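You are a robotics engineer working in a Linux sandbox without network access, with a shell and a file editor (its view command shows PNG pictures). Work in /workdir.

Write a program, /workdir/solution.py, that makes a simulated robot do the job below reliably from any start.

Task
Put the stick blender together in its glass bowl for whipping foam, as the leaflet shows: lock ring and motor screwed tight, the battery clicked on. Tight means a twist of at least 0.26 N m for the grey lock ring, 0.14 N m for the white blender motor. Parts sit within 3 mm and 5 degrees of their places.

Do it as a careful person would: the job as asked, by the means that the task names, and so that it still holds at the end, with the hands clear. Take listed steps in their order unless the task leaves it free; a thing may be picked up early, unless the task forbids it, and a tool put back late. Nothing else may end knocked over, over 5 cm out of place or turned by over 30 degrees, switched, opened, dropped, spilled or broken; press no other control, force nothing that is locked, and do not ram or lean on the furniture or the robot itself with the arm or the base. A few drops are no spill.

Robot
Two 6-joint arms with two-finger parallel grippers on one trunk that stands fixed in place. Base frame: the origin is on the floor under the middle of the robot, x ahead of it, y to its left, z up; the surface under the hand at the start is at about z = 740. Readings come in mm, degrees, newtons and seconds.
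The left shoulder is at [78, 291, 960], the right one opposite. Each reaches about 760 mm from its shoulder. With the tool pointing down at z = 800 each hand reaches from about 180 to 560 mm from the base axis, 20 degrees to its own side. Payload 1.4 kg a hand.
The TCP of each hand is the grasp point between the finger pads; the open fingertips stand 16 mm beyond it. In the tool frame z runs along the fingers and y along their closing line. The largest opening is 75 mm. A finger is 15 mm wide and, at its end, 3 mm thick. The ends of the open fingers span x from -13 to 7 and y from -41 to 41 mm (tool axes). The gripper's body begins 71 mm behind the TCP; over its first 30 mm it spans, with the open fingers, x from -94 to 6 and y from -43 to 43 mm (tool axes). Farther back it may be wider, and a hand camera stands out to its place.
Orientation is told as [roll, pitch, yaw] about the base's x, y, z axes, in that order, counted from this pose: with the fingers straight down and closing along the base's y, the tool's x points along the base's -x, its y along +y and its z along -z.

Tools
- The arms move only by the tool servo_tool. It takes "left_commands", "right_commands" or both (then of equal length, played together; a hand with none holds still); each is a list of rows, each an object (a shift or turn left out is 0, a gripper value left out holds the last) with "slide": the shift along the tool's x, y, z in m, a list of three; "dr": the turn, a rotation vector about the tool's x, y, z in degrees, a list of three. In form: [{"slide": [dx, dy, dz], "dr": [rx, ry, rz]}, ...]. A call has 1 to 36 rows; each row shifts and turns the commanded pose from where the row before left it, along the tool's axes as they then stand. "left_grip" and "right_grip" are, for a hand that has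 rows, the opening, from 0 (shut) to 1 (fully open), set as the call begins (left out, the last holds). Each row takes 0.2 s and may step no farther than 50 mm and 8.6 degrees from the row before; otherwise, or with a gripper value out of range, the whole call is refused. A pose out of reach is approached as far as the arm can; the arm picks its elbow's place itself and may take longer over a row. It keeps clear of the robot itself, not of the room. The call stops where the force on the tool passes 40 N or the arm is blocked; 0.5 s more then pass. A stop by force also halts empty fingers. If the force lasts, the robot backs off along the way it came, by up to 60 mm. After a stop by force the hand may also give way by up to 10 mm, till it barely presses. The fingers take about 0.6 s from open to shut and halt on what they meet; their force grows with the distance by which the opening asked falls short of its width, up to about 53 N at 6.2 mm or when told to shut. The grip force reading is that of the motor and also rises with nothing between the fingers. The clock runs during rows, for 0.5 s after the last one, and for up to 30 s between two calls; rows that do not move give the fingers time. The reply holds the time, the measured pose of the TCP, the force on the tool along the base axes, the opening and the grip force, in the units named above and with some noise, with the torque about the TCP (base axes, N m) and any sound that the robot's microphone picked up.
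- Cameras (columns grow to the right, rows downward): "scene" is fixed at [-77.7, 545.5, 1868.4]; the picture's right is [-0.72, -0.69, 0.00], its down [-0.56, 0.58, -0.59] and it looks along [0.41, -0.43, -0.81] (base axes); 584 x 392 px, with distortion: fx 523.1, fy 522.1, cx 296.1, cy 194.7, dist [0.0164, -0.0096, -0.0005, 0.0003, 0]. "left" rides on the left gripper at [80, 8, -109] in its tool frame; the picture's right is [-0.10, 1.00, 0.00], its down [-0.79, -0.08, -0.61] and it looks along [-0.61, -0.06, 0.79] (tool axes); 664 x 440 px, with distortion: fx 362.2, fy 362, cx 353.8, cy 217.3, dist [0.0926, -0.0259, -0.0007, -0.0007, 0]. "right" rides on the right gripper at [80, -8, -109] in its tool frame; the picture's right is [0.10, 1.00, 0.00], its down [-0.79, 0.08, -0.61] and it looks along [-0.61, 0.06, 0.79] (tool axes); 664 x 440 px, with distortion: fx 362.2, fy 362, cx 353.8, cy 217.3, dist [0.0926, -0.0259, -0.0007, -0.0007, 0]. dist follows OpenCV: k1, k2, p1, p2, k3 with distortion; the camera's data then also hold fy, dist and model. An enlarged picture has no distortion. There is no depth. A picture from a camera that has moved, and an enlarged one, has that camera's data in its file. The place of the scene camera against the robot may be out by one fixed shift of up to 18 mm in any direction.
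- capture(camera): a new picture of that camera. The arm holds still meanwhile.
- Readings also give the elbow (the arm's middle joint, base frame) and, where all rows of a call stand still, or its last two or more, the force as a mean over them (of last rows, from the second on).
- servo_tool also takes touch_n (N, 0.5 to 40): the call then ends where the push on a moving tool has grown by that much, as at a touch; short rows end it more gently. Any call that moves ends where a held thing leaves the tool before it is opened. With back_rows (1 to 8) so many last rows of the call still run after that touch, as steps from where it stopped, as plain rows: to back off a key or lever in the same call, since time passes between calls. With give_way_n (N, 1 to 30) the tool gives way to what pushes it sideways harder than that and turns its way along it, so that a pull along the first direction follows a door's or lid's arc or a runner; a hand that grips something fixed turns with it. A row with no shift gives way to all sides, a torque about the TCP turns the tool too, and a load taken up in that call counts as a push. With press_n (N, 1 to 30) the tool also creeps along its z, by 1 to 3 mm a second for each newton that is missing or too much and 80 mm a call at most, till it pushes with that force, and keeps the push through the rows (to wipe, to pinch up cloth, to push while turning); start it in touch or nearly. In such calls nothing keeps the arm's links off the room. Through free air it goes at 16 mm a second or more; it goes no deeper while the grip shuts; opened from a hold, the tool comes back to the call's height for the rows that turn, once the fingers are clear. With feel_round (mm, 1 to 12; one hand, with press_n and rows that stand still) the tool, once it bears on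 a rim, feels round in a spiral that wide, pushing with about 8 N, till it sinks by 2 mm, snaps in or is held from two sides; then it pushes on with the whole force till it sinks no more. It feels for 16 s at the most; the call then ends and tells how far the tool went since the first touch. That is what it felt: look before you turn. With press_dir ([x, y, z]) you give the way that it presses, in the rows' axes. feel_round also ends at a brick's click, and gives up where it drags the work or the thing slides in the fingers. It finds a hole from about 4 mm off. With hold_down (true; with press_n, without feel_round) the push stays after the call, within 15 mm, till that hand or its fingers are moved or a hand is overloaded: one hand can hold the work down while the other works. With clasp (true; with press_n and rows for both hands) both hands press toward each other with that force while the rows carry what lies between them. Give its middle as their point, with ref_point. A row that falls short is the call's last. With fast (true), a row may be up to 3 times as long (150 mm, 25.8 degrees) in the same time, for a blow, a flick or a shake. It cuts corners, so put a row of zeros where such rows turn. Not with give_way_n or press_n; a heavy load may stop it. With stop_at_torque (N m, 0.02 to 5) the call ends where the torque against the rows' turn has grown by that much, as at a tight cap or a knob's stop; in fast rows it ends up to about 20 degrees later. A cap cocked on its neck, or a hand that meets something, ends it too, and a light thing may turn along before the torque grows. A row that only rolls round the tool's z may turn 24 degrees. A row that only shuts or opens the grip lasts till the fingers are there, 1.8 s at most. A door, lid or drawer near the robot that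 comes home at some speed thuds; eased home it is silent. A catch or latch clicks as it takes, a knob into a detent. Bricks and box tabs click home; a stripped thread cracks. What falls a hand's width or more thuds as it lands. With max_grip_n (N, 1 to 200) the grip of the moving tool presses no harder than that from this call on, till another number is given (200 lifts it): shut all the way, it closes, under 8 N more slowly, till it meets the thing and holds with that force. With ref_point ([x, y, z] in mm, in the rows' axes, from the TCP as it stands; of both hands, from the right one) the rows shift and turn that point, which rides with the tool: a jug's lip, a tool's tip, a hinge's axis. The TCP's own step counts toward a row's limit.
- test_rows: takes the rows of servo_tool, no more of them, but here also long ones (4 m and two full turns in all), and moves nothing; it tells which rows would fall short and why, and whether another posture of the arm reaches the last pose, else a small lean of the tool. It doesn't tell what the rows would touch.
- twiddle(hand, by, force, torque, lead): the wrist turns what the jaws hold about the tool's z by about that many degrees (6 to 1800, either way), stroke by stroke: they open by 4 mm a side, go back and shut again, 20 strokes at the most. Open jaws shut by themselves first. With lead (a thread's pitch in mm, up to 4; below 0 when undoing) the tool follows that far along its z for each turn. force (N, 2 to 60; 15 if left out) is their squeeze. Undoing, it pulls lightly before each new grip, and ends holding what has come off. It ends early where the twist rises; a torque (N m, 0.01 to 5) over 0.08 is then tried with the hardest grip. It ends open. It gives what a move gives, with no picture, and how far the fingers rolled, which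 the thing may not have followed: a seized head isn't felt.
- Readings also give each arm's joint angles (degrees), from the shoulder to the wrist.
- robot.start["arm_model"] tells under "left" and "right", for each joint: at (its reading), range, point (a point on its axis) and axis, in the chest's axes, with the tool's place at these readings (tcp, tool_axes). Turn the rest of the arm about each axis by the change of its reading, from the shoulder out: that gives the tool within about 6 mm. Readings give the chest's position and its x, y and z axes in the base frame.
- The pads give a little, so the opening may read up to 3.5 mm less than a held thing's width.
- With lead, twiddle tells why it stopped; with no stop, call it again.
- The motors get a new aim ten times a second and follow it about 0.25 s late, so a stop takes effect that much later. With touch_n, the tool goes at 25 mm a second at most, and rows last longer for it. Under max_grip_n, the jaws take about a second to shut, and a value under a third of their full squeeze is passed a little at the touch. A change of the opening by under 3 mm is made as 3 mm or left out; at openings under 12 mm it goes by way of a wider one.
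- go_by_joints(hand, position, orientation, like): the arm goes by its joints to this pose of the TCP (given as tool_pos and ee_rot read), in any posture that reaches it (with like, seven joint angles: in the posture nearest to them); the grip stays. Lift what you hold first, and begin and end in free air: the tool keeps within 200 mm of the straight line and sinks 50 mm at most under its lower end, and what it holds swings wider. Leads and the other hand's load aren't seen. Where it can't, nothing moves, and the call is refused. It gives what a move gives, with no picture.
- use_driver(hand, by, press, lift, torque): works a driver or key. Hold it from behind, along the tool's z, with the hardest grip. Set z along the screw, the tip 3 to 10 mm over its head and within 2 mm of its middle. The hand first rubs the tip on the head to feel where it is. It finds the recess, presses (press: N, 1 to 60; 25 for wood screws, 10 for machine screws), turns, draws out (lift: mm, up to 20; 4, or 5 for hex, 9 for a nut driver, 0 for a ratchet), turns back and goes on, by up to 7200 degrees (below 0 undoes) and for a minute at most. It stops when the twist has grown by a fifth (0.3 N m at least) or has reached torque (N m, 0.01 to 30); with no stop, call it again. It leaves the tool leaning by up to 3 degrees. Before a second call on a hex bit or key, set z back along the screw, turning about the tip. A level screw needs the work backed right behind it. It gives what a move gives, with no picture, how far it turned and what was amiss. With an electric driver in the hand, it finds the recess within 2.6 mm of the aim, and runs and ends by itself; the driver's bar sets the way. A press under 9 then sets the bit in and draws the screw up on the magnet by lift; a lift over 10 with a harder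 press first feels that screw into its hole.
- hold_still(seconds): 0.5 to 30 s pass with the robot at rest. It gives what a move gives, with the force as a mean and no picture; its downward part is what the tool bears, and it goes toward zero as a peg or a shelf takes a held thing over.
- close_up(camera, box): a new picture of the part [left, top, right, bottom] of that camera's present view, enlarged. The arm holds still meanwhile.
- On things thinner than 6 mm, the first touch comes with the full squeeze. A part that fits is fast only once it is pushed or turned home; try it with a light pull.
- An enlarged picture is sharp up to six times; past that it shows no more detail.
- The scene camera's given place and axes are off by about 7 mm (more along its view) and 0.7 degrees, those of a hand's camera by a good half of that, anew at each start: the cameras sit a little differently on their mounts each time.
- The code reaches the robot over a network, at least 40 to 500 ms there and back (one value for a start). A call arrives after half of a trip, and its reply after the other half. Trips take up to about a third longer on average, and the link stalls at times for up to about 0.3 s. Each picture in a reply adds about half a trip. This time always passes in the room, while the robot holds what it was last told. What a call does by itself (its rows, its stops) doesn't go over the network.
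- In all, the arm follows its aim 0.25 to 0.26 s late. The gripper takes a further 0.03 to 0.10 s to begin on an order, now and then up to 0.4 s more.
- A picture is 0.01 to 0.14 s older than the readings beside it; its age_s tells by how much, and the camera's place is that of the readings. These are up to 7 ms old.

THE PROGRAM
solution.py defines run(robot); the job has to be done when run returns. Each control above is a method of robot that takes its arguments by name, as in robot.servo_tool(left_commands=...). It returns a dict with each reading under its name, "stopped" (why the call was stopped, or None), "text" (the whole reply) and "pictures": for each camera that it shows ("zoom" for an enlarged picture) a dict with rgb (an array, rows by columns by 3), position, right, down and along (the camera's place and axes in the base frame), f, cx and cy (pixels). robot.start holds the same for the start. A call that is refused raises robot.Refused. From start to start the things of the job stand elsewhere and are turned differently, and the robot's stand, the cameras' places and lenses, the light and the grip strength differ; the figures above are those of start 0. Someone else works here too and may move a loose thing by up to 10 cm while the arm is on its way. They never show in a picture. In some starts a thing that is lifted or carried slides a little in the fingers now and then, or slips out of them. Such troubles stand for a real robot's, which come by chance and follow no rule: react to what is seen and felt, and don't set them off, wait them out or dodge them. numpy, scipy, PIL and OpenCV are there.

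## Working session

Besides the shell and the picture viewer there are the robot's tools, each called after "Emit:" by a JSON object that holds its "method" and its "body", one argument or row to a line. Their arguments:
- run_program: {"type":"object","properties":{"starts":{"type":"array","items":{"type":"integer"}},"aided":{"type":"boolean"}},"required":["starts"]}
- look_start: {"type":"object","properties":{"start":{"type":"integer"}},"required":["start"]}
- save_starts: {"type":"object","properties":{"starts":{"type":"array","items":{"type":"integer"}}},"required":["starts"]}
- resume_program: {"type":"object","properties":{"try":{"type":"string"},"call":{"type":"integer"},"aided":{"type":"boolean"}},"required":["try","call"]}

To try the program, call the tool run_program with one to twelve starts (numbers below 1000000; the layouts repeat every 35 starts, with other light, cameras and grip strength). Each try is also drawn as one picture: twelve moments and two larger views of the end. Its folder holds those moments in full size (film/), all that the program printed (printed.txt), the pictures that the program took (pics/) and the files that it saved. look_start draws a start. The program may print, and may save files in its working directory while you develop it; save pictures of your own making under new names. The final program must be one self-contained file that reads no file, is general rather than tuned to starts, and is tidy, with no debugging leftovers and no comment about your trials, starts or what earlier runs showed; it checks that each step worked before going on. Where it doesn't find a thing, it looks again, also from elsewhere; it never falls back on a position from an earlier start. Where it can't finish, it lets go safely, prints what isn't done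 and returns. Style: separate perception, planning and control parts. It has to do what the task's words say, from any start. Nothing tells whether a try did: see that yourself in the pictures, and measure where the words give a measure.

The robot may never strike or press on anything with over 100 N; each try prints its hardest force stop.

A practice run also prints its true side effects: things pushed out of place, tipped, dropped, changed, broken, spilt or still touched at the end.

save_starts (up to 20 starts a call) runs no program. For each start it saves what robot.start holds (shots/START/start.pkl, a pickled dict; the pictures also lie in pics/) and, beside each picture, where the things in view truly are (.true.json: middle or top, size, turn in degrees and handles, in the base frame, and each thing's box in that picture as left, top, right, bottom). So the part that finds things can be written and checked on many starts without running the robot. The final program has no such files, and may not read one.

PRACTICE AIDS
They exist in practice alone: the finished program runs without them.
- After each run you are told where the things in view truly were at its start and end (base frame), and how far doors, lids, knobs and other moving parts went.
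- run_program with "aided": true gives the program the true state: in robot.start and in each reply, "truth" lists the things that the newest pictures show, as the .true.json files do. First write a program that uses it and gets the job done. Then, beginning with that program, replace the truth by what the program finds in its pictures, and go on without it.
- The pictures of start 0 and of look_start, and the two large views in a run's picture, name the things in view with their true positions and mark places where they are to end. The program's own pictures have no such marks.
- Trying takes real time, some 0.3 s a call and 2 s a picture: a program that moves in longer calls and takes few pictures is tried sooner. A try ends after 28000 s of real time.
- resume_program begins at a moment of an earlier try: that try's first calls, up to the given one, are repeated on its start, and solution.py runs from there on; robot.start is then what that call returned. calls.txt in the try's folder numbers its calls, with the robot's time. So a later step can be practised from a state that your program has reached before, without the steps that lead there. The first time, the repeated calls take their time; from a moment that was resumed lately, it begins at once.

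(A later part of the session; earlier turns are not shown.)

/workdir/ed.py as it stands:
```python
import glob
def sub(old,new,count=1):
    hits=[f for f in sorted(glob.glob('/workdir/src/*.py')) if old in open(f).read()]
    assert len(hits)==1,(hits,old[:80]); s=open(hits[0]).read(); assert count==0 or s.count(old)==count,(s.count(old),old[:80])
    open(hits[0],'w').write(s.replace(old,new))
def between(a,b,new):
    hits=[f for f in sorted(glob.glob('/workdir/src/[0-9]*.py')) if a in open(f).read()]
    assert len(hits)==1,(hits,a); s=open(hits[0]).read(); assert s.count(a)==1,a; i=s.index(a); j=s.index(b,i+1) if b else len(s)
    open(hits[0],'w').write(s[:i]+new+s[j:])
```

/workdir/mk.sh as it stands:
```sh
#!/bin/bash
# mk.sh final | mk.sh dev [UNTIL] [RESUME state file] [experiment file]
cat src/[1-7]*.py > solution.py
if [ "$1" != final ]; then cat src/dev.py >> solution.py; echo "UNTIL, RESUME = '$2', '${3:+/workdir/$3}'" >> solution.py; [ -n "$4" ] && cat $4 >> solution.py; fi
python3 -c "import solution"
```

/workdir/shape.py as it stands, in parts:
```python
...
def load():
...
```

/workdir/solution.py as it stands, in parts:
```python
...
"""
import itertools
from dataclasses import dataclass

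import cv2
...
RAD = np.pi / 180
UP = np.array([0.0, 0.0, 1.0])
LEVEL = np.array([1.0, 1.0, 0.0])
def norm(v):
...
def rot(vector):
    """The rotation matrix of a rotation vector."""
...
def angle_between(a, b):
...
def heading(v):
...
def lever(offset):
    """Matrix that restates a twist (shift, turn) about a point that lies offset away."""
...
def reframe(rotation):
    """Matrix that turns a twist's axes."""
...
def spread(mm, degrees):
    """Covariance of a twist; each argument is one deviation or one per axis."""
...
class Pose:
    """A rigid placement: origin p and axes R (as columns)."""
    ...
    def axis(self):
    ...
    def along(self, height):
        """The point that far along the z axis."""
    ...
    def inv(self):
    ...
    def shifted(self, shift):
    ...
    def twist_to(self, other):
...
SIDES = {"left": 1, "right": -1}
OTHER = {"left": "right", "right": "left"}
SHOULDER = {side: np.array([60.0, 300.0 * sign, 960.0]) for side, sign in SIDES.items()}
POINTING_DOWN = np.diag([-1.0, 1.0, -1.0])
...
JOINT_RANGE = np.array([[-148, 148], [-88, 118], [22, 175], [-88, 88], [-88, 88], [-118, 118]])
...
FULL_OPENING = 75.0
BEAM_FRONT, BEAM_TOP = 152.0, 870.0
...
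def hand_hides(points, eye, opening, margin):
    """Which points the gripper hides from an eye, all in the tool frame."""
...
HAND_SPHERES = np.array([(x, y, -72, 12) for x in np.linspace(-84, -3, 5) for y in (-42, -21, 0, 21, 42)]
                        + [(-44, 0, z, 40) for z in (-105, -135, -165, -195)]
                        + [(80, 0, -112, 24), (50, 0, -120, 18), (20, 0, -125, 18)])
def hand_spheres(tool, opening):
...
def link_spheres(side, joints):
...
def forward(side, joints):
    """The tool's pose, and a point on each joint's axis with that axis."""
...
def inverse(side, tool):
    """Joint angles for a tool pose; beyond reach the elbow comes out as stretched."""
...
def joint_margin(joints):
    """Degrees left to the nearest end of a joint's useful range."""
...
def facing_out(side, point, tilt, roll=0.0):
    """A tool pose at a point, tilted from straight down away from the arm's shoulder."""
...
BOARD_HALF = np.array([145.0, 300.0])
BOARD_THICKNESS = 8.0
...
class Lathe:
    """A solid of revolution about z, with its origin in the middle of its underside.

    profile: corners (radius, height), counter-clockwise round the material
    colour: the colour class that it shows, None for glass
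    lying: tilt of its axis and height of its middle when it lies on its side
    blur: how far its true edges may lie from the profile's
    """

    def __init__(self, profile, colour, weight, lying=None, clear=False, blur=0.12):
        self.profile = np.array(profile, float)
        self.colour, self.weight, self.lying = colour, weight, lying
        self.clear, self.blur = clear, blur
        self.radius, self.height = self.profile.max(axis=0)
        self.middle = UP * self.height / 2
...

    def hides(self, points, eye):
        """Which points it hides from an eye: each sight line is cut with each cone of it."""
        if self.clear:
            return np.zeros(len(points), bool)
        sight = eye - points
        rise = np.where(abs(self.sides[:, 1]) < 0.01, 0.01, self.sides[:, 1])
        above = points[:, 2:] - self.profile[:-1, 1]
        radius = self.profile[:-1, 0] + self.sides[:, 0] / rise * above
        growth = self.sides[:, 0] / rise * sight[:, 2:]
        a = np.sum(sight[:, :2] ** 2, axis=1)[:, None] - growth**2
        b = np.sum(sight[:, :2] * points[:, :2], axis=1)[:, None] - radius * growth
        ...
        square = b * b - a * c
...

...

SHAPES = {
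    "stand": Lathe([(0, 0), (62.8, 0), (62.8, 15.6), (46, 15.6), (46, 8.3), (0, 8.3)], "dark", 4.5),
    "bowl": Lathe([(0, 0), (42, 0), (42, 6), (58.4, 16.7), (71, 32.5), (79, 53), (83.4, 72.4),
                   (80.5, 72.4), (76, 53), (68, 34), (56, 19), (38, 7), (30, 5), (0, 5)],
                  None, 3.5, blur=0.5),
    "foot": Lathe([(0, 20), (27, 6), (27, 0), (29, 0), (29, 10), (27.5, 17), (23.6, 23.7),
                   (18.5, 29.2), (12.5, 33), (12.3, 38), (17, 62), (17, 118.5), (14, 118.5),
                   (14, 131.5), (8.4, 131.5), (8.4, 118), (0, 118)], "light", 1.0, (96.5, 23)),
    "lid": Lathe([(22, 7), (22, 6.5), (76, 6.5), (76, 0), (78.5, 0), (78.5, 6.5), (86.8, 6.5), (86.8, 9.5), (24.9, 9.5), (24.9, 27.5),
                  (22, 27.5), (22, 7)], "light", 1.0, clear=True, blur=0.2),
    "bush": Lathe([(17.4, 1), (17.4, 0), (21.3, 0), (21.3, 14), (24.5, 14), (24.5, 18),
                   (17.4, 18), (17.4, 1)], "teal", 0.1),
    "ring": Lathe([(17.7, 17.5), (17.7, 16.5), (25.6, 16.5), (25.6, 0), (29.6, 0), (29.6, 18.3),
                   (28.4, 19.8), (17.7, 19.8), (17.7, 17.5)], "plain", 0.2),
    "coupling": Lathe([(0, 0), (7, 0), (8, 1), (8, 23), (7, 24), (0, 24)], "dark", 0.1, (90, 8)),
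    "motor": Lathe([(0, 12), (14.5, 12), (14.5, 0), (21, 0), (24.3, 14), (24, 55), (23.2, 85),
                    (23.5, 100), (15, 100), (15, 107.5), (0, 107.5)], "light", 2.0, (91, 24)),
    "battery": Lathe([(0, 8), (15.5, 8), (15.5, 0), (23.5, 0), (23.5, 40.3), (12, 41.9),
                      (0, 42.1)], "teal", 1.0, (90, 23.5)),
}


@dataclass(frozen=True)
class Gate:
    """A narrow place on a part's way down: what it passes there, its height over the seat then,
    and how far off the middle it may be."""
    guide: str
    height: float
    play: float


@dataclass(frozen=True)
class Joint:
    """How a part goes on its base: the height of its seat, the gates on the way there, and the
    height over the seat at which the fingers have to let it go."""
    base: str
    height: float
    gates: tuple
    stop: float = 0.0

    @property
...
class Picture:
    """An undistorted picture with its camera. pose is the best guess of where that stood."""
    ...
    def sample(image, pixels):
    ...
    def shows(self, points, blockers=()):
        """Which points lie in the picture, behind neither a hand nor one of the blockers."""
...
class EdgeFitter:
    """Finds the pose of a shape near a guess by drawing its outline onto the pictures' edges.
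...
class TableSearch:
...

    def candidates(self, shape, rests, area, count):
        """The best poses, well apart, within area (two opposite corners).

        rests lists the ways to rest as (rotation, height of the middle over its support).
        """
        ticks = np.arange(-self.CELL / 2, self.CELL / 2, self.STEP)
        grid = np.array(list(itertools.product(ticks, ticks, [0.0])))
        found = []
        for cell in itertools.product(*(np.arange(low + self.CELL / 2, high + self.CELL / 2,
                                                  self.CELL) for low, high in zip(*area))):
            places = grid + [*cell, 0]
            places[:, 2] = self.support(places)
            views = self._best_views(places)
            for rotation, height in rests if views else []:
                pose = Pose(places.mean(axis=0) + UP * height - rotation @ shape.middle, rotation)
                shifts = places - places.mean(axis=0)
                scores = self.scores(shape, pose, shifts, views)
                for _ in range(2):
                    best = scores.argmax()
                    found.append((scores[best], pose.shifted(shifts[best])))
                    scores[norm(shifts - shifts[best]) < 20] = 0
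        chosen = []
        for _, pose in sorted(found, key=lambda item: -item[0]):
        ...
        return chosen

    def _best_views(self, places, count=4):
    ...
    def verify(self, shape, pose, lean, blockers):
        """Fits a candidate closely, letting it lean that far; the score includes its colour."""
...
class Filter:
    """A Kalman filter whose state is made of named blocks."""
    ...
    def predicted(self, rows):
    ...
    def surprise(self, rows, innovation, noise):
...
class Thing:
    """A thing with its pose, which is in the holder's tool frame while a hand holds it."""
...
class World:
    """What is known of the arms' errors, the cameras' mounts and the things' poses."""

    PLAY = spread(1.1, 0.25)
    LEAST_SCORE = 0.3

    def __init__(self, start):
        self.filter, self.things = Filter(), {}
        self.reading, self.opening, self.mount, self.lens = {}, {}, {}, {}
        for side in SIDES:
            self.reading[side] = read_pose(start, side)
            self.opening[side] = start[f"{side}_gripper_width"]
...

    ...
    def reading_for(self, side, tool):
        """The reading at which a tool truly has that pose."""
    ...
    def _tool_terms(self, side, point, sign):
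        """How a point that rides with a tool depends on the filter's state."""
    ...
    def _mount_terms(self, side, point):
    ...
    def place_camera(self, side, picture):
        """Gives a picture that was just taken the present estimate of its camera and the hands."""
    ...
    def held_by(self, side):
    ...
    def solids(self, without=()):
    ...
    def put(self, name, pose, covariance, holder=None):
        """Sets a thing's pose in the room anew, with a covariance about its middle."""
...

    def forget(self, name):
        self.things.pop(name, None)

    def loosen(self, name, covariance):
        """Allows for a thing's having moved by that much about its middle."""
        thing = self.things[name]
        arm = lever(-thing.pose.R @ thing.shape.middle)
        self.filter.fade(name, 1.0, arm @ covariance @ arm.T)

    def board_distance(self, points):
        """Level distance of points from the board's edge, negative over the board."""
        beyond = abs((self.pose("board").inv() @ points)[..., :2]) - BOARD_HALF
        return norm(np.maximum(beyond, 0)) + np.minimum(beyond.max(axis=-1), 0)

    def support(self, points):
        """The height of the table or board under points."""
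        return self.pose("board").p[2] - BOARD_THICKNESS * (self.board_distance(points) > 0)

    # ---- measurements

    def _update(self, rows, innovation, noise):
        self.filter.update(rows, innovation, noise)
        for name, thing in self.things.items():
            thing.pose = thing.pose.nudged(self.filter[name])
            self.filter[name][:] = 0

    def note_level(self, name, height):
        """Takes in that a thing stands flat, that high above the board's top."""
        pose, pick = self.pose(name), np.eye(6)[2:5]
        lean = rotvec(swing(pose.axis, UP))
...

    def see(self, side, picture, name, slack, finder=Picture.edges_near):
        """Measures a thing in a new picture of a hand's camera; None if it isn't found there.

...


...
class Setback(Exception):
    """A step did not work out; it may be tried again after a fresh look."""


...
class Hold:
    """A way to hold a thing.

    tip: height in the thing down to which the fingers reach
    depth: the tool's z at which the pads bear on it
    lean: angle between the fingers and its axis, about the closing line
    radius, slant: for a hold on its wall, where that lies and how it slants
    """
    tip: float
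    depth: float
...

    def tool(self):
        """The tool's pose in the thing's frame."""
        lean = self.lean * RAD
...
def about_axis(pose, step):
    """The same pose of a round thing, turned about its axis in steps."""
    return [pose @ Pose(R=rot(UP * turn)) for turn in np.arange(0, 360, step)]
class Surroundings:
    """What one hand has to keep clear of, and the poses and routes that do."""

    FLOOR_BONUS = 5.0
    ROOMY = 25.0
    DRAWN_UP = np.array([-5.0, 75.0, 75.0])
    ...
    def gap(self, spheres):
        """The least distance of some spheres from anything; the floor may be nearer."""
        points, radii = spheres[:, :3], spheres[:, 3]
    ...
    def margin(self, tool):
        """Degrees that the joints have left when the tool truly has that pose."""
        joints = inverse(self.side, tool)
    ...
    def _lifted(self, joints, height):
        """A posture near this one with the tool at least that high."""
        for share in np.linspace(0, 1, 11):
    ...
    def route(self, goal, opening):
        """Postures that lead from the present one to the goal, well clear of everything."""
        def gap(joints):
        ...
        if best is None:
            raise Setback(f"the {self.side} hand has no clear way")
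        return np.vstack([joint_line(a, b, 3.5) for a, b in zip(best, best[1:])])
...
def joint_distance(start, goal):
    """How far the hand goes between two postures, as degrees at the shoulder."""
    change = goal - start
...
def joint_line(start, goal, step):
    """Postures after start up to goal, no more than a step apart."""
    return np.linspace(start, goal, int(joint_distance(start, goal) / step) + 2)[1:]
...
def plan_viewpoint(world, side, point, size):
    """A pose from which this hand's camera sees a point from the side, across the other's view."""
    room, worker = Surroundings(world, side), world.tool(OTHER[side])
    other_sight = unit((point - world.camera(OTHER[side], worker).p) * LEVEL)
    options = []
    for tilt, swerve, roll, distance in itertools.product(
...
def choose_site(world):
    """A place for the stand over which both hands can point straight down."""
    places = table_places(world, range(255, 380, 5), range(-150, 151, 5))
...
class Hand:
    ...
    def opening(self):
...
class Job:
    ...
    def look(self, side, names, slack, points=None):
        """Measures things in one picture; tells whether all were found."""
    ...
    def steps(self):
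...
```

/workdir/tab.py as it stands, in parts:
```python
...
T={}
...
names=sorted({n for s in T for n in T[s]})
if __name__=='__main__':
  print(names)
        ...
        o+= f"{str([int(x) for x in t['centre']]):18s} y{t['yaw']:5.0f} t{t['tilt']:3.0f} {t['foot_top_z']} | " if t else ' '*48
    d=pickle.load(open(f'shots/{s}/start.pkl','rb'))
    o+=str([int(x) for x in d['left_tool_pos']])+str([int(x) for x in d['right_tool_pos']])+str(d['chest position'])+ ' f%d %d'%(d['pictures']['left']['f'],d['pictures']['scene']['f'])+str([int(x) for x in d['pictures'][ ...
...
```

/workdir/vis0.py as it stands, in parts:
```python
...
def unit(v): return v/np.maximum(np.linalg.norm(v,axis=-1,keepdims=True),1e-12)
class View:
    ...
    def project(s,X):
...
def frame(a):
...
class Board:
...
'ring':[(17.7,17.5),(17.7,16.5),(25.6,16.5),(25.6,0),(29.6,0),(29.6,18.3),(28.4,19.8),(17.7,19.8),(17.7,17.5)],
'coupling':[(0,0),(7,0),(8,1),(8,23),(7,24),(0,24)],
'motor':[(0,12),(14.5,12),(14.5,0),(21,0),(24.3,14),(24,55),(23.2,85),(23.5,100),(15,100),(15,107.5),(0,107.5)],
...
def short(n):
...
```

```bash
cd /workdir && cp -r src src_old && python3 - <<'E'
from ed import *
# ---------- geometry / models
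sub("import itertools\nfrom dataclasses import dataclass\n","import copy\nimport itertools\nfrom collections import Counter\nfrom dataclasses import dataclass, replace\n")
sub("""    lying: tilt of its axis and height of its middle when it lies on its side
""","""    weight: in N
    lying: tilt of its axis when it lies on its side
    clear: whether edges show through it
""")
sub('''    def hides(self, points, eye):
        """Which points it hides from an eye: each''','''    def top(self, radii):
        """The height of its upper surface at some distances from the axis."""
        share = (radii[:, None] - self.profile[:-1, 0]) / (self.sides[:, 0] + 1e-9)
        heights = self.profile[:-1, 1] + share * self.sides[:, 1]
        return np.where((share >= 0) & (share <= 1), heights, -np.inf).max(axis=1)

    def resting(self, tilt, yaw):
        """Its pose when it rests over the origin with its axis tilted toward that heading."""
        rotation = rot(UP * yaw) @ rot([0, tilt, 0])
        corners = self.profile - [0, self.height / 2]
        height = (corners @ [np.sin(tilt * RAD), -np.cos(tilt * RAD)]).max()
        return Pose(UP * height - rotation @ self.middle, rotation)

    def hides(self, points, eye):
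        """Which points it hides from an eye: each''')
between('SHAPES = {',None,'''SHAPES = {
    "stand": Lathe([(0, 0), (62.8, 0), (62.8, 15.6), (46, 15.6), (46, 8.3), (0, 8.3)], "dark", 4.5),
    "bowl": Lathe([(0, 0), (42, 0), (42, 6), (58.4, 16.7), (71, 32.5), (79, 53), (83.4, 72.4),
                   (80.5, 72.4), (76, 53), (68, 34), (56, 19), (38, 7), (30, 5), (0, 5)],
                  None, 3.5, blur=0.5),
    "foot": Lathe([(0, 20), (27, 6), (27, 0), (29, 0), (29, 10), (27.5, 17), (23.6, 23.7),
                   (18.5, 29.2), (12.5, 33), (12.3, 38), (17, 62), (17, 118.5), (14, 118.5),
                   (14, 131.5), (8.4, 131.5), (8.4, 120), (0, 120)], "light", 1.0, 96.5),
    "lid": Lathe([(22, 7), (22, 6.5), (76, 6.5), (76, 0), (78.5, 0), (78.5, 6.5), (86.8, 6.5),
                  (86.8, 9.5), (24.9, 9.5), (24.9, 27.5), (22, 27.5), (22, 7)],
                 "light", 1.0, clear=True, blur=0.2),
    "bush": Lathe([(17.4, 1), (17.4, 0), (21.3, 0), (21.3, 14), (24.5, 14), (24.5, 18),
                   (17.4, 18), (17.4, 1)], "teal", 0.1),
    "ring": Lathe([(17.7, 17.5), (17.7, 16.5), (25.6, 16.5), (25.6, 0), (29.6, 0), (29.6, 18.3),
                   (28.4, 19.8), (17.7, 19.8), (17.7, 17.5)], "plain", 0.2),
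    "coupling": Lathe([(0, 0), (7, 0), (8, 1), (8, 23), (7, 24), (0, 24)], "dark", 0.1, 90),
    "motor": Lathe([(0, 12), (14.5, 12), (14.5, 0), (21, 0), (24.3, 14), (24, 55), (23.2, 85),
                    (23.5, 100), (15, 100), (15, 107.5), (0, 107.5)], "light", 2.0, 91),
    "battery": Lathe([(0, 8), (15.5, 8), (15.5, 0), (23.5, 0), (23.5, 40.3), (12, 41.9),
                      (0, 42.1)], "teal", 1.0, 90),
}


@dataclass(frozen=True)
class Gate:
    """A narrow place on a part's way down.

    guide: the part that it passes there
    height: how high over its seat it is then
    play: how far off the middle it may be
    """
    guide: str
    height: float
    play: float


@dataclass(frozen=True)
class Thread:
    """A screw thread.

    proud: how high over its seat the part rests before it is turned
    turn: how far it turns from there
    twist: the torque that counts as tight
    push: the push under which the parts below resist well over that torque without turning along
    """
    proud: float
    turn: float
    twist: float
    push: float


@dataclass(frozen=True)
class Joint:
    """How a part goes on its base.

    height: the height of its seat on the base
    stop: the height over the seat down to which the hand takes it
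    snaps: whether it has to be pressed home from there
    """
    base: str
    height: float
    gates: tuple
    stop: float = 0.0
    thread: Thread = None
    snaps: bool = False


JOINTS = {
    "bowl": Joint("stand", 8.0, (Gate("stand", 7.5, 1.2),)),
    "foot": Joint("bowl", 5.0, (Gate("bowl", 67, 20), Gate("bowl", 1, 0.7))),
    "lid": Joint("bowl", 66.0, (Gate("foot", 64, 3.0), Gate("bowl", 6.5, 1.0))),
    "bush": Joint("lid", 13.8, (Gate("foot", 56.5, 2.0), Gate("foot", 43.5, 0.6),
                                Gate("lid", 14, 0.8)), stop=7.0),
    "ring": Joint("lid", 16.0, (Gate("foot", 54.5, 8.0), Gate("foot", 38, 2.0),
                                Gate("foot", 25, 0.7), Gate("foot", 16, 0.8)),
                  stop=8.0, thread=Thread(8.0, 740, 0.26, 17)),
    "coupling": Joint("foot", 120.0, (Gate("foot", 11.5, 0.6),), stop=4.5),
    "motor": Joint("foot", 118.5, (Gate("foot", 25.5, 4.0), Gate("foot", 13, 0.6)),
                   stop=5.0, thread=Thread(5.0, 370, 0.14, 28)),
    "battery": Joint("motor", 100.0, (Gate("motor", 7.5, 0.6),), stop=5.0, snaps=True),
}


''')
# ---------- search
between('    def candidates(self','        chosen = []','''    def candidates(self, shape, rests, area, count):
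        """The best poses, well apart, within area (two opposite corners).

        rests lists the poses in which the shape may rest over a point of its support.
        """
        ticks = np.arange(-self.CELL / 2, self.CELL / 2, self.STEP)
        grid = np.array(list(itertools.product(ticks, ticks, [0.0])))
        found = []
        for cell in itertools.product(*(np.arange(low, high - 1, self.CELL) + self.CELL / 2
                                        for low, high in zip(*area))):
            places = grid + [*cell, 0]
            places[:, 2] = self.support(places)
            views, middle = self._best_views(places), places.mean(axis=0)
            for rest in rests if views else []:
                scores = self.scores(shape, rest.shifted(middle), places - middle, views)
                for _ in range(2):
                    best = scores.argmax()
                    found.append((scores[best], rest.shifted(places[best])))
                    scores[norm(places - places[best]) < 20] = 0
''')
# ---------- world
sub('''    PLAY = spread(1.1, 0.25)
    LEAST_SCORE = 0.3

    def __init__(self, start):
        self.filter, self.things = Filter(), {}
''','''    PLAY = spread(1.1, 0.25)
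    # How far a thing may have moved unnoticed: hardly, nudged, slid, or shoved over the table.
    SLACKS = (spread(0.5, 0.5), spread(2, 3), spread(5, 7), spread([15, 15, 3], 5))

    def __init__(self, start):
        self.filter, self.things, self.last_seen = Filter(), {}, {}
        self.clutter = np.zeros((0, 3))
''')
sub('''    def forget(self, name):
        self.things.pop(name, None)
''','''    def forget(self, name):
        self.last_seen[name] = self.middle(name)
        del self.things[name]

    def supposing(self, name, pose):
        """A world for planning in which a thing rests at that pose, or is gone."""
        world = copy.copy(self)
        world.things = {key: thing for key, thing in self.things.items() if key != name}
        if pose:
            world.things[name] = Thing(SHAPES[name], pose)
        return world

    def lowering(self, side, depth):
        """A world for planning in which a hand has gone down that far."""
        world = copy.copy(self)
        world.reading = {**self.reading, side: self.reading[side].shifted(-UP * depth)}
        return world

    def seat(self, name):
        """Where a part sits when it is fully on its base."""
        joint = JOINTS[name]
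        return Pose(self.pose(joint.base).along(joint.height))

    def misfit(self, name):
        """How far a part is off its seat: sideways, in height, and in tilt."""
        pose = self.pose(name)
        offset = pose.p - self.seat(name).p
        return norm(offset[:2]), offset[2], angle_between(pose.axis, UP)
''')
between('    def support(self, points):','    # ---- measurements','''    def floor(self, points):
        """The height of the table or board under points."""
        return self.pose("board").p[2] - BOARD_THICKNESS * (self.board_distance(points) > 0)

    def support(self, points):
        """The height of what a falling thing would land on, under points."""
        tops = [pose.p[2] + shape.top(norm((points - pose.p)[:, :2]))
                for shape, pose in self.solids() if shape.radius > 50]
        return np.max([self.floor(points), *tops], axis=0)

''')
between('    def see(self, side',None,'''    def _sight_rows(self, side, name):
        """How a thing's pose, as a hand's camera sees it, depends on the filter's state."""
        holder, origin = self.things[name].holder, self.pose(name).p
        terms = self._tool_terms(side, origin, -1) + self._mount_terms(side, origin)
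        if holder:
            terms += self._tool_terms(holder, origin, 1)
        terms.append((name, reframe(self.tool(holder).R if holder else np.eye(3))))
        return self.filter.rows(terms)

    def see_board(self, side, picture):
        self.place_camera(side, picture)
        rows = self._sight_rows(side, "board")
        fitter = EdgeFitter([picture], Board(), self.solids(), Picture.green_ends)
        fit = fitter.fit(self.pose("board"), 1.5 * self.filter.predicted(rows) + spread(1, 0.2))
        if (fit and fit.score > 0.3 and fit.seen > 0.12
                and self.filter.surprise(rows, fit.twist, fit.covariance) < 25):
            self._update(rows, fit.twist, fit.covariance)
            return fit
        return None

    def see(self, side, picture, name, doubt):
        """Measures a thing in a new picture of a hand's camera; None if it isn't found there.

        doubt tells how many of the slacks to try. A wider one counts only where it explains the
        picture clearly better.
        """
        self.place_camera(side, picture)
        shape, pose, rows = SHAPES[name], self.pose(name), self._sight_rows(side, name)
        arm = lever(-pose.R @ shape.middle)
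        fitter = EdgeFitter([picture], shape, self.solids([name]))
        best, needed = None, 0.33 if shape.clear else 0.44
        for slack in self.SLACKS[:doubt]:
            fit = fitter.fit(pose, 1.5 * self.filter.predicted(rows) + arm @ slack @ arm.T)
            if fit and fit.seen > 0.2 and fit.score > needed:
                best, needed = fit, fit.score + 0.04
            needed += 0.04
            if needed > 0.78:
                break
        if best:
            for slack in self.SLACKS[:doubt]:
                if self.filter.surprise(rows, best.twist, best.covariance) > 20:
                    self.loosen(name, slack)
            self._update(rows, best.twist, best.covariance)
        return best


def read_pose(reply, side):
    turn = Rotation.from_euler("xyz", reply[f"{side}_ee_rot"], degrees=True).as_matrix()
    return Pose(reply[f"{side}_tool_pos"], turn @ POINTING_DOWN)


def table_places(world, xs, ys):
    places = np.array(list(itertools.product(xs, ys, [0.0])))
    places[:, 2] = world.floor(places)
    return places


def free_room(world, places, without=()):
    """Level distance of places on the table from the nearest thing."""
    points = np.vstack([world.clutter, SHOULDER["left"]]
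                       + [pose @ shape.skin for shape, pose in world.solids(without)])
    return cdist(places[:, :2], points[:, :2]).min(axis=1)


def resting_ways(shape, fallen):
    """Poses in which a shape may rest over a point, also aslant on the board's edge."""
    ways = [shape.resting(0, 0)]
    if fallen or shape.height < 2 * shape.radius < 100:
        ways += [shape.resting(15 if shape.radius < 50 else 7, yaw).shifted(-UP * step)
                 for yaw in range(0, 360, 45 if fallen else 90) for step in (0, BOARD_THICKNESS)]
    tilts = [shape.lying] if shape.lying else []
    if fallen:
        ways.append(shape.resting(180, 0))
        tilts += [45, 60, 78, 110] if shape.lying else [18, 35] if shape.radius > 50 else [35, 90]
    step = 10 if shape.lying and shape.height > 50 else 30
    return ways + [shape.resting(tilt, yaw) for tilt in tilts for yaw in range(0, 360, step)]


def right_way_round(world, shape, pose):
    """Of the two poses of a lying thing with like ends, the one in which it tipped off the board."""
    bottom, top = world.board_distance(np.array([pose.p, pose.along(shape.height)]))
    if pose.axis[2] < -0.5 or pose.axis[2] < 0.5 and top < bottom:
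        return pose @ Pose(UP * shape.height, rot([0, 180, 0]))
    return pose


def find_thing(world, search, name, area, fallen):
    """Searches overview pictures for a thing, and enters it in the world if it is found."""
    shape, others = SHAPES[name], world.solids()
    poses = [pose for pose in search.candidates(shape, resting_ways(shape, fallen), area, 30)
             if all(np.mean(other.distance(place.inv() @ pose @ shape.skin) < 1) < 0.25
                    for other, place in others)][:20 if fallen else 10]
    if fallen and name in JOINTS and JOINTS[name].base in world.things:
        poses += [world.seat(name).shifted(UP * height)
                  for height in np.arange(0, JOINTS[name].gates[0].height + 5, 6)]
    lean = 1.5 if shape.radius > 50 and not fallen else 8.0
    fits = [search.verify(shape, pose, lean, others) for pose in poses]
    best = max(filter(None, fits), key=lambda fit: fit.score + 0.02 * fit.pose.axis[2], default=None)
    if best is None or best.score < 0.33:
        return None
    pose = right_way_round(world, shape, best.pose) if name == "coupling" else best.pose
    world.put(name, pose, spread(2.5, min(lean, 4.0)))
    return best


def find_clutter(world, search):
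    """Places near the board where every picture shows something coloured that isn't a part."""
    places = table_places(world, range(230, 660, 15), range(-650, 651, 15))
    places = places[(world.board_distance(places) > 15) & (free_room(world, places) > 25)]
    tones = np.array([picture.sample(picture.tone, picture.project(places))
                      for picture in search.pictures])
    seen = np.array([picture.shows(places, world.solids()) for picture in search.pictures])
    odd = seen.any(axis=0)
    for hues, shown in zip(np.diff(tones), seen):
        if shown.sum() > 100:
            odd &= ~shown | (norm(hues - np.median(hues[shown], axis=0)) > 0.2)
    return places[odd & seen[seen.sum(axis=1) > 100].any(axis=0)]


''')
E
cat > src/50_planning.py <<'E'
# ======================================================================================
# Planning: clear poses and routes, grasps, viewpoints and free places
# ======================================================================================

class Setback(Exception):
    """A step did not work out; it may be tried again after a fresh look."""


@dataclass(frozen=True)
class Hold:
    """A way to hold a thing.

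    tip: height in the thing down to which the fingers reach
    depth: the tool's z at which the pads bear on it
    lean: angle between the fingers and its axis, about the closing line
    width, opening: the gap between the fingers on it, and on their way to it
    radius, slant: for a hold on its wall, where that lies and how it slants
    """
    tip: float
    depth: float
    lean: float
    width: float
    opening: float
    radius: float = 0.0
    slant: float = 0.0

    def tool(self):
        """The tool's pose in the thing's frame."""
        lean = self.lean * RAD
        height = self.tip + (16 - self.depth) * np.cos(lean) + 6 * abs(np.sin(lean))
        turn = rot([-self.slant, 0, 0]) @ rot([0, -self.lean, 0]) @ POINTING_DOWN
        return Pose([0, self.radius, height], turn) @ Pose([0, 0, -self.depth])


LEANS = (0, 12, 24, 36, 48, 60, -12)
UPRIGHT_HOLDS = {
    "stand": [Hold(10, 13, lean, 16.5, 38, 54.5 * s) for lean in LEANS for s in (1, -1)],
    "bowl": [Hold(48, 6, lean, 5, 32, 78.8 * s, 13 * s) for lean in LEANS for s in (1, -1)],
    "foot": [Hold(92, 4, lean, 34, 60) for lean in LEANS],
    "lid": [Hold(12.5, 9, lean, 49.8, 72) for lean in LEANS],
    "bush": [Hold(9, 10, lean, 49, 70) for lean in LEANS],
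    "ring": [Hold(5, 9, lean, 59, 75) for lean in LEANS],
    "coupling": [Hold(12, 11, lean, 16, 36) for lean in LEANS],
    "motor": [Hold(72, 4, lean, 47, 70) for lean in LEANS],
    "battery": [Hold(16, 6, lean, 47, 68) for lean in LEANS],
}
CROSSINGS = (50, 60, 70, 80, 90, -45, -55, -65, -75)
LYING_HOLDS = {
    "foot": [Hold(tip, 4, lean, 34, 56) for lean in CROSSINGS for tip in (90, 75)],
    "coupling": [Hold(11, 11, lean, 16, 32) for lean in CROSSINGS],
    "motor": [Hold(tip, 2, lean, 48, 70) for lean in CROSSINGS for tip in (45, 30, 65)],
    "battery": [Hold(14, 4, lean, 47, 68) for lean in CROSSINGS],
}


@dataclass(frozen=True)
class Goal:
    """Where a thing is let go, and from how high above it is lowered there."""
    pose: Pose
    rise: float = 35.0


@dataclass
class Grasp:
    """A planned grasp of a thing, and the goal to which it can take it."""
    name: str
    side: str
    hold: Hold
    tool: Pose
    merit: float = 0.0
    goal: Goal = None

    def backed_off(self, distance):
        return self.tool.shifted(unit(UP - 0.6 * self.tool.axis) * distance)


def about_axis(pose, step):
    """The same pose of a round thing, turned about its axis in steps."""
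    return [pose @ Pose(R=rot(UP * turn)) for turn in np.arange(0, 360, step)]


def joint_distance(start, goal):
    """How far the hand goes between two postures, as degrees at the shoulder."""
    change = goal - start
    return max(norm(change * [1.1, 1.1, 0.9, 0.5, 0.4, 0.4]), abs(change[1] + change[2]),
               0.45 * np.hypot(change[1:4].sum(), abs(change[[0, 4, 5]]).sum()))


def joint_line(start, goal, step):
    """Postures after start up to goal, no more than a step apart."""
    return np.linspace(start, goal, int(joint_distance(start, goal) / step) + 2)[1:]


def parked(side):
    return inverse(side, facing_out(side, np.array([240.0, 420.0 * SIDES[side], 1010.0]), 8))


class Surroundings:
    """What one hand has to keep clear of, and the poses and routes that do.

    With alone, the other arm is taken to be parked.
    """

    FLOOR_BONUS = 5.0
    ROOMY = 25.0
    DRAWN_UP = np.array([-5.0, 75.0, 75.0])

    def __init__(self, world, side, alone=False):
        self.world, self.side = world, side
        self.load = world.things.get(world.held_by(side))
        self.solids = [(shape, pose.inv()) for shape, pose in world.solids([world.held_by(side)])]
        other = OTHER[side]
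        joints = parked(other) if alone else inverse(other, world.reading[other])
        hand = hand_spheres(world.tool(other, forward(other, joints)[0]), world.opening[other])
        fingers, palm = np.split(hand, [-len(HAND_SPHERES)])
        self.other_arm = np.vstack([fingers[::5] + [0, 0, 0, 5], palm, link_spheres(other, joints)])

    def gap(self, spheres):
        """The least distance of some spheres from anything; the floor may be nearer."""
        points, radii = spheres[:, :3], spheres[:, 3]
        x, _, z = (self.world.pose("board").inv() @ points).T
        floor = np.clip(self.world.board_distance(points) - 3, z, z + BOARD_THICKNESS)
        leaflet = (BOARD_HALF[0] - x) * 0.87 + z * 0.45
        beam = np.maximum(points[:, 0] - BEAM_FRONT, points[:, 2] - BEAM_TOP) - 10
        arm = (cdist(points, self.other_arm[:, :3]) - self.other_arm[:, 3]).min(axis=1) - 15
        least = (np.min([floor + self.FLOOR_BONUS, leaflet, beam, arm], axis=0) - radii).min()
        for shape, to_local in self.solids:
            local = to_local @ points
            reach = np.hypot(shape.radius, shape.height / 2) + least
            near = norm(local - shape.middle) - radii < reach
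            if near.any():
                least = min(least, (shape.distance(local[near]) - radii[near]).min())
        return least

    def posture(self, tool):
        return inverse(self.side, self.world.reading_for(self.side, tool))

    def margin(self, tool):
        """Degrees that the joints have left when the tool truly has that pose."""
        joints = inverse(self.side, tool)
        rough = joint_margin(joints)
        if rough < -12 or rough > 18 and joints[2] > 70:
            return rough
        return joint_margin(self.posture(tool))

    def hand_gap(self, tool, opening, loaded=False):
        spheres = [hand_spheres(tool, opening), link_spheres(self.side, inverse(self.side, tool))]
        if loaded and self.load:
            skin = tool @ self.load.pose @ self.load.shape.skin
            spheres.append(np.column_stack([skin, np.full(len(skin), self.load.shape.radius / 15)]))
        return self.gap(np.vstack(spheres))

    def _lifted(self, joints, height):
        """A posture near this one with the tool at least that high."""
        for share in np.linspace(0, 1, 11):
            drawn = joints.copy()
            drawn[1:4] += share * (self.DRAWN_UP - joints[1:4])
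            tool = forward(self.side, drawn)[0]
            lifted = inverse(self.side, tool.shifted(UP * max(0, height - tool.p[2])))
            if joint_margin(lifted) > 3:
                return lifted
        return drawn

    def _detours(self, start, goal):
        yield []
        lowest = min(forward(self.side, joints)[0].p[2] for joints in (start, goal))
        for height in np.arange(lowest + 40, 1160, 45):
            yield [self._lifted(start, height), self._lifted(goal, height)]
        yield [self._lifted(start, 1000), parked(self.side), self._lifted(goal, 1000)]
        random, limits = np.random.default_rng(0), (JOINT_RANGE + [4, -4]).T
        for _ in range(40):
            yield [self._lifted(np.clip(joints + random.normal(size=6) * 8, *limits),
                                random.uniform(lowest, lowest + 300)) for joints in (start, goal)]

    def route(self, goal, opening):
        """Postures that lead from the present one to the goal, well clear of everything."""
        def gap(joints):
            tool = self.world.tool(self.side, forward(self.side, joints)[0])
            return self.hand_gap(tool, opening, loaded=True)

        start = inverse(self.side, self.world.reading[self.side])
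        first, last = gap(start), gap(goal)
        best, least = None, np.inf
        for tried, detour in enumerate(self._detours(start, goal)):
            corners = [start, *detour, goal]
            checks = np.vstack([joint_line(a, b, 2.0) for a, b in zip(corners, corners[1:])])
            lack = 0.0
            for joints in checks[:-1]:
                wanted = min(self.ROOMY, first + joint_distance(start, joints),
                             last + joint_distance(joints, goal))
                found = gap(joints)
                lack = max(lack, (wanted - found) / max(wanted, 10))
                if found < min(first - 2, last - 2, 3) or lack > least:
                    break
            else:
                best, least = corners, lack
            if least < 0.15 + 0.03 * tried:
                break
        if best is None:
            raise Setback(f"the {self.side} hand has no clear way")
        return np.vstack([joint_line(a, b, 3.5) for a, b in zip(best, best[1:])])

    def placement(self, held, goal, opening, margin):
        """The merit and pose of the best tool pose that takes a thing, held like that, to a goal.

        None if there is no such pose that leaves the joints that margin.
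        """
        options = []
        for turned in about_axis(goal.pose, 10):
            tool = turned @ held.inv()
            way = [tool, tool.shifted(UP * goal.rise)]
            left = min(self.margin(pose) for pose in way)
            if left > margin and abs(tool.R[2, 1]) < 0.55:
                gap = min(self.hand_gap(pose, opening) for pose in way)
                wrist = abs(inverse(self.side, tool)[4:]).sum()
                if gap > margin - 4:
                    options.append((min(gap, 20) / 2 + min(left, 15) / 2 - wrist / 60
                                    - 6 * abs(tool.R[2, 1]), tool))
        return max(options, key=lambda option: option[0], default=None)

    def best_grasp(self, name, hold, near=None):
        """The best grasp with that hold, or None; near is one from which it may hardly differ."""
        grasps = []
        for turned in about_axis(self.world.pose(name), 5 if near else 10):
            grasp = Grasp(name, self.side, hold, turned @ hold.tool())
            change = norm(near.tool.twist_to(grasp.tool)[3:]) if near else 0.0
            if change > 25 or grasp.tool.axis[2] > -0.3 or abs(grasp.tool.R[2, 1]) > 0.55:
                continue
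            margin = min(self.margin(grasp.tool), self.margin(grasp.backed_off(45)) + 2)
            if margin < (3 if near else 5):
                continue
            gap = min(self.hand_gap(grasp.backed_off(d), hold.opening) for d in (0, 12, 28, 45))
            grasp.merit = (2 * min(gap, 6) + min(margin, 15) / 3 - change / 5
                           - 6 * abs(grasp.tool.R[2, 1]) - abs(hold.lean) / 12)
            if gap > (1.0 if near else 1.5):
                grasps.append(grasp)
        return max(grasps, key=lambda grasp: grasp.merit, default=None)


def plan_grasp(world, name, goals):
    """The best grasp that takes a thing to one of the goals, the earlier the better; or None."""
    tilt, grasps = angle_between(world.pose(name).axis, UP), []
    holds = UPRIGHT_HOLDS[name] * (tilt < 70) + LYING_HOLDS.get(name, []) * (tilt > 40)
    for side in SIDES:
        room = Surroundings(world, side, alone=True)
        for grasp in filter(None, (room.best_grasp(name, hold) for hold in holds)):
            for rank, goal in enumerate(goals):
                plan = room.placement(grasp.hold.tool().inv(), goal, grasp.hold.width + 8, 6)
                if plan:
                    grasps.append(replace(grasp, merit=grasp.merit + plan[0] - rank / 4, goal=goal))
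                    break
    return max(grasps, key=lambda grasp: grasp.merit, default=None)


SITE_ROOM = 125.0


def choose_site(world):
    """A place for the stand over which both hands can point straight down."""
    places = table_places(world, range(265, 380, 5), range(-150, 151, 5))
    left, right = (norm((places - SHOULDER[side])[:, :2]) for side in SIDES)
    cost = (np.maximum(left - 440, 0) + np.maximum(right - 365, 0)) / 10
    cost += norm(places[:, :2] - [295, -40]) / 200 + np.maximum(72 - world.board_distance(places), 0)
    for name in JOINTS:
        room = free_room(world, places, SHAPES.keys() - {name})
        cost += (room < SITE_ROOM + 3) + 10 / np.maximum(room, SITE_ROOM)
    return places[cost.argmin()]


def in_the_way(world, site):
    """The parts that lie where the whipper is to stand."""
    return [name for name in JOINTS
            if norm((world.pose(name) @ SHAPES[name].skin - site)[:, :2]).min() < SITE_ROOM]


def parking_places(world, name, site, size):
    """Free places of that size, away from the site, for a thing; the best first."""
    places = table_places(world, range(270, 640, 20), range(-500, 501, 20))
    room = np.minimum(free_room(world, places, [name]), norm((places - site)[:, :2]) - SITE_ROOM)
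    usable = ((room > size + 25) & (abs(world.board_distance(places)) > size + 12)
              & (norm((places - world.middle(name))[:, :2]) > 60))
    cost = norm(abs(places[:, :2]) - [330, 330]) / 3 - np.minimum(room, 130)
    chosen = []
    for place in places[usable][cost[usable].argsort()]:
        if len(chosen) < 10 and all(norm(place - other) > 90 for other in chosen):
            chosen.append(place)
    return chosen


def plan_parking(world, name, site, onward=None):
    """A grasp that stands a thing up out of the way, or else lays it so that one can; or None.

    With onward, a hand must be able to take it on to that goal from where it is stood.
    """
    def leading_to(goals, poses):
        return [Goal(pose) for pose in poses if plan_grasp(world.supposing(name, pose), name, goals)]

    shape = SHAPES[name]
    poses = [Pose(place) for place in parking_places(world, name, site, shape.radius)]
    standing = leading_to([onward], poses) if onward else [Goal(pose) for pose in poses]
    grasp = plan_grasp(world, name, standing)
    if grasp or not shape.lying:
        return grasp
    for place in parking_places(world, name, site, shape.height / 2 + 10)[:5]:
        outward = heading(place - SHOULDER["left" if place[1] > 0 else "right"])
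        for turn in (105, -105, 135, -135):
            pose = shape.resting(shape.lying, outward + turn).shifted(place)
            grasp = plan_grasp(world, name, [Goal(pose)])
            if grasp and leading_to(standing, [pose]):
                return grasp
    return None


def plan_unblocking(world, name, site, movable):
    """A grasp that takes the nearest of the movable things away from a thing, or None."""
    skin = world.pose(name) @ SHAPES[name].skin
    gaps = {other: cdist(skin, world.pose(other) @ SHAPES[other].skin).min()
            for other in movable if other != name}
    near = [other for other in sorted(gaps, key=gaps.get) if gaps[other] < 90]
    return next(filter(None, (plan_parking(world, other, site) for other in near)), None)


def plan_viewpoint(world, side, point, size, descent):
    """A pose from which this hand's camera sees a point from the side, across the other's view.

    The other hand must remain free to go down by descent.
    """
    other = OTHER[side]
    rooms = [Surroundings(world.lowering(other, share * descent), side) for share in (0, 1, 0.5)]
    other_sight = unit((point - world.camera(other, world.tool(other)).p) * LEVEL)
    options = []
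    for tilt, swerve, roll, distance in itertools.product(
            (25, 40, 55, 70), range(-60, 61, 15), (0, -40, 40, -80, 80), (60, 90, 125, 165, 220)):
        tool = facing_out(side, point, tilt, roll).turned(rot(UP * swerve), point)
        tool = tool @ Pose([0.4 * distance - 35, 0, -distance])
        sight = point - world.camera(side, tool).p
        across = abs(np.cross(other_sight, unit(sight * LEVEL))[2])
        dip = angle_between(sight, UP) - 90
        merit = (2 * across - abs(dip - 25) / 25 - abs(norm(sight) - 2.6 * size) / 100
                 - abs(roll) / 400 - abs(swerve) / 80)
        options.append((merit, tool))
    worker = world.lowering(other, descent / 2).tool(other).inv()
    for _, tool in sorted(options, key=lambda option: -option[0]):
        eye = worker @ world.camera(side, tool).p
        if (rooms[0].margin(tool) > 5
                and not hand_hides(worker @ point[None] + [0, 0, 8], eye, FULL_OPENING, 0)[0]
                and all(room.hand_gap(tool, FULL_OPENING) > 22 for room in rooms)):
            return tool
    return None


def plan_overviews(world, side, target, random, count):
    """Postures from which the camera looks down on a place, each from another side."""
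    room, chosen = Surroundings(world, side, alone=True), []
    for _ in range(400):
        tool = facing_out(side, target, random.uniform(0, 50), random.uniform(-150, 150))
        camera = world.camera(side, tool)
        sight = unit(camera.R @ [random.uniform(-0.3, 0.3), -0.25, 1])
        tool = tool.shifted(target - sight * random.uniform(300, 420) - camera.p)
        if (sight[2] < -0.65 and all(angle_between(sight, other) > 22 for other, _ in chosen)
                and tool.p[2] > 940 and room.margin(tool) > 5 and room.hand_gap(tool, 0) > 35):
            chosen.append((sight, room.posture(tool)))
    return sorted((joints for _, joints in chosen[:count]), key=lambda joints: joints[5])


def plan_survey(world, side):
    """Postures from which the camera covers this hand's half of the table."""
    room, sign = Surroundings(world, side, alone=True), SIDES[side]
    poses = [facing_out(side, np.array([x, y * sign, 1010]), tilt, roll * sign)
             for x, y, tilt, roll in ((330, 290, 8, 15), (400, 120, 12, -80), (240, 110, 3, -45),
                                      (290, 230, 3, 80), (290, 330, 3, -95))]
    return [inverse(side, pose) for pose in poses if room.hand_gap(pose, 0) > 25]


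E
cat > t_plan.py <<'E'
# offline planner test on true layouts (lying things point along yaw+90 or -90)
import sys,pickle,time
from solution import *
import solution
from tab import T
from vis0 import short
def world_of(s,sg=1):
    start=pickle.load(open(f'shots/{s}/start.pkl','rb'))
    w=World(start); tr={short(k):t for k,t in T[s].items()}
    if 'board' not in tr or any(n not in tr for n in SHAPES): return None
    w.put('board',Pose(np.array(tr['board']['centre'])+[0,0,4],rot(UP*((tr['board']['yaw']+180)%180-90))),spread(1,1))
    for n,sh in SHAPES.items():
        t=tr[n]; Rm=rot(UP*(t['yaw']+90*sg if t['tilt']>45 else 180))@rot([0,t['tilt'],0]); p=Pose(np.array(t['centre'])-Rm@sh.middle,Rm)
        w.put(n,right_way_round(w,sh,p) if n=='coupling' else p,spread(1,1))
    for h in SIDES: w.reading[h]=forward(h,parked(h))[0]
    return w
if __name__=='__main__':
  solution.say=lambda *a: None
  for s in map(int,sys.argv[1:]):
    w=world_of(abs(s),1 if s>=0 else -1); t0=time.time()
    if not w: continue
    site=choose_site(w); o='%d %s'%(s,site[:2])
    def do(g,tag=''):
        global o; o+=' |%s%s %s%d %.0f'%(tag,g.name[:2],g.side[0],g.hold.lean,g.merit)+('' if not tag else '@%d,%d%s'%(*g.goal.pose.p[:2],'L'*(g.goal.pose.axis[2]<.5))); w.put(g.name,g.goal.pose,spread(1,1))
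    for k in range(4):
        B=in_the_way(w,site)
        if not B: break
        g=next(filter(None,(plan_parking(w,n,site) for n in B)),None) or plan_unblocking(w,B[0],site,JOINTS)
        if g: do(g,'*')
        else: o+=' BLOCKED'; break
    for i,n in enumerate(SHAPES):
        J=JOINTS.get(n); goal=Goal(w.seat(n).shifted(UP*J.stop),J.gates[0].height+20-J.stop) if J else Goal(Pose(site))
        for k in range(4):
            g=solution.plan_grasp(w,n,[goal]) or plan_parking(w,n,site,goal) or plan_unblocking(w,n,site,list(SHAPES)[i:])
            if not g: o+=' |%s NONE!!'%n; break
            do(g,'' if g.goal is goal else '*')
            if g.goal is goal: break
        w.put(n,w.seat(n) if J else Pose(site),spread(1,1))
    print(o,'%.0fs'%(time.time()-t0),flush=True)
E
sed -i 's/UPRIGHT_HOLDS\[name\] \* (tilt < 70) + LYING_HOLDS.get(name, \[\]) \* (tilt > 40)/UPRIGHT_HOLDS[name] * int(tilt < 70) + LYING_HOLDS.get(name, []) * int(tilt > 40)/' src/50_planning.py; sed -i "s/'L'\*(g.goal.pose.axis\[2\]<.5)/'L'*int(g.goal.pose.axis[2]<.5)/" t_plan.py
./mk.sh dev; export OMP_NUM_THREADS=1 OPENBLAS_NUM_THREADS=1; (python3 t_plan.py $(seq 0 17) > v/o1.txt &  python3 t_plan.py $(seq 18 34) > v/o2.txt; wait); cat v/o1.txt v/o2.txt
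```

```text
0 [290. -35.] |*fo r0 34@330,-320 |st r36 20 |bo l0 32 |fo r12 33 |li r36 21 |bu l12 26 |ri l12 28 |co r-45 19 |mo r-65 26 |ba r24 32 17s
1 [265.   0.] |*mo r-75 24@340,-372L |st r0 23 |bo l0 32 |fo r12 33 |li r24 22 |bu l0 26 |ri l0 29 |co r70 20 |mo r50 30 |ba r24 32 46s
2 [280. -30.] |*fo r90 22@337,-404L |st r36 20 |bo l0 32 |fo r60 29 |li r24 22 |bu l12 26 |ri l12 28 |co r0 27 |mo r-75 26 |ba r24 32 18s
3 [290. -40.] |*fo r0 34@290,-340 |st r0 23 |bo l0 32 |fo r12 33 |li r0 23 |bu l12 26 |ri l12 28 |co r60 21 |mo r12 33 |ba r24 32 18s
4 [290. -40.] |*mo r90 23@336,-393L |st l0 23 |bo l0 31 |fo r12 33 |li r0 23 |bu l12 26 |ri l12 28 |co r0 27 |mo r50 30 |ba r24 32 38s
5 [295. -40.] |*mo r90 23@336,-393L |st l-12 22 |bo l0 32 |*fo r90 22@495,-445L |fo r80 26 |li r24 22 |bu l12 26 |ri l12 28 |co r0 27 |mo r50 30 |ba r24 30 61s
6 [295. -40.] |st r-12 22 |bo l0 31 |fo l12 33 |li r24 22 |bu l12 26 |ri l12 28 |co r60 21 |mo r-45 29 |ba r24 32 13s
7 [280. -30.] |st r0 23 |bo l0 32 |fo r12 33 |li r24 22 |bu r0 27 |ri l12 28 |co r0 27 |mo r80 25 |ba r24 32 12s
8 [295. -40.] |*mo r-65 25@310,-340 |st r36 20 |bo l0 32 |fo r12 33 |li r24 22 |bu l12 26 |ri l12 28 |co r0 27 |mo r12 33 |ba r24 32 13s
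9 [295. -40.] |*mo r80 23@311,-413L |st l24 21 |bo l0 32 |fo l70 28 |li r0 24 |bu l12 26 |ri l12 28 |co r0 27 |mo r50 30 |ba r24 32 16s
10 [285. -40.] |st r-12 22 |bo l0 30 |fo l12 33 |li r0 24 |bu l12 26 |ri l12 28 |co r0 27 |mo l-45 29 |ba r24 32 10s
12 [295. -40.] |*mo r-45 30@330,-340 |st r48 19 |bo l0 31 |fo r12 33 |li r36 21 |bu l12 26 |ri l12 28 |co r0 27 |mo r12 33 |ba r24 32 13s
13 [295. -40.] |*fo l-75 22@330,340 |st r36 20 |bo l0 32 |fo l12 33 |li r24 22 |bu l12 26 |ri l12 28 |co r60 21 |mo l50 30 |ba r24 32 9s
14 [295. -40.] |*fo l-55 28@270,320 |*mo r60 28@330,-320 |st l0 23 |bo l0 32 |fo l12 33 |li r24 22 |bu l12 26 |ri l12 28 |co r0 27 |mo r12 33 |ba r24 32 14s
16 [265. -40.] |*mo r-55 29@330,-340 |st r-12 22 |bo l0 30 |fo r0 34 |li r0 24 |bu l12 26 |ri l12 28 |co r0 27 |mo r12 33 |ba r24 31 12s
17 [275. -25.] |st r-12 22 |bo l0 32 |fo r12 33 |li r24 22 |bu r0 26 |ri l12 28 |co r0 27 |mo r50 30 |ba r24 32 9s
18 [290. -50.] |*mo r70 27@330,-360 |st r24 21 |bo l0 31 |fo r12 33 |li r0 24 |bu l12 26 |ri l12 28 |co r0 27 |mo r12 33 |ba r24 32 24s
19 [295. -40.] |*mo l-45 30@330,380 |st r24 21 |bo l0 31 |fo l12 33 |li r0 24 |bu l12 26 |ri l12 28 |co r0 27 |mo l24 32 |ba r24 32 30s
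22 [265.  10.] |st r0 23 |bo l0 32 |fo l12 33 |li r24 22 |bu l0 27 |ri l0 29 |co r-45 20 |mo r-45 29 |ba r24 32 15s
23 [295. -40.] |*fo r80 4@310,-340 |st r24 21 |bo l0 32 |fo r12 33 |li r24 22 |bu l12 26 |ri l12 28 |co r0 27 |mo r12 33 |ba r24 32 15s
24 [270. -45.] |st r0 23 |bo l12 30 |fo r12 33 |li r24 22 |bu l12 26 |ri l12 28 |co r-45 19 |mo r-75 25 |ba r24 32 13s
25 [285. -65.] |*mo l60 29@310,-360 |st r0 23 |bo l0 32 |fo r80 25 |li r0 24 |bu r0 26 |ri l12 28 |co r0 27 |mo r12 33 |ba r24 32 37s
26 [295. -40.] |st r48 19 |bo l0 32 |fo l80 26 |li r24 22 |bu l12 26 |ri l12 28 |co r0 27 |mo l50 30 |ba r24 32 26s
27 [270. -80.] |*fo l80 26@310,-340 |st r0 23 |bo l0 32 |fo r0 34 |li r0 24 |bu l12 26 |ri l12 28 |co r0 27 |mo r-75 13 |ba r24 32 17s
28 [280. -50.] |*fo r0 34@330,-340 |st l0 23 |bo l0 32 |fo r0 34 |li r0 24 |bu l12 26 |ri l12 28 |co r0 27 |mo l60 29 |ba r24 32 17s
29 [295. -40.] |*fo r0 34@270,-400 |st r0 23 |bo l0 32 |fo r12 33 |li r0 24 |bu r0 27 |ri l12 28 |co r-55 18 |mo r70 28 |ba r24 32 17s
30 [285. -35.] |st r36 20 |bo l0 31 |fo l12 33 |li r24 22 |bu l12 26 |ri l12 28 |*co r-75 14@311,-351L |co r60 21 |mo r80 26 |ba r24 32 23s
31 [265.   0.] |st r36 20 |bo l0 32 |fo l12 33 |li r24 22 |bu l0 26 |ri l0 29 |co r0 27 |mo r60 29 |ba r24 32 9s
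33 [275. -25.] |st r0 23 |bo l0 32 |fo r12 33 |li r0 24 |bu r0 27 |ri l12 28 |co r0 27 |mo r70 28 |ba r24 32 10s
34 [295. -40.] |st l24 21 |bo l0 32 |fo l12 33 |li r36 21 |bu l12 26 |ri l12 28 |co r0 27 |mo l60 28 |ba r24 32 8s
```

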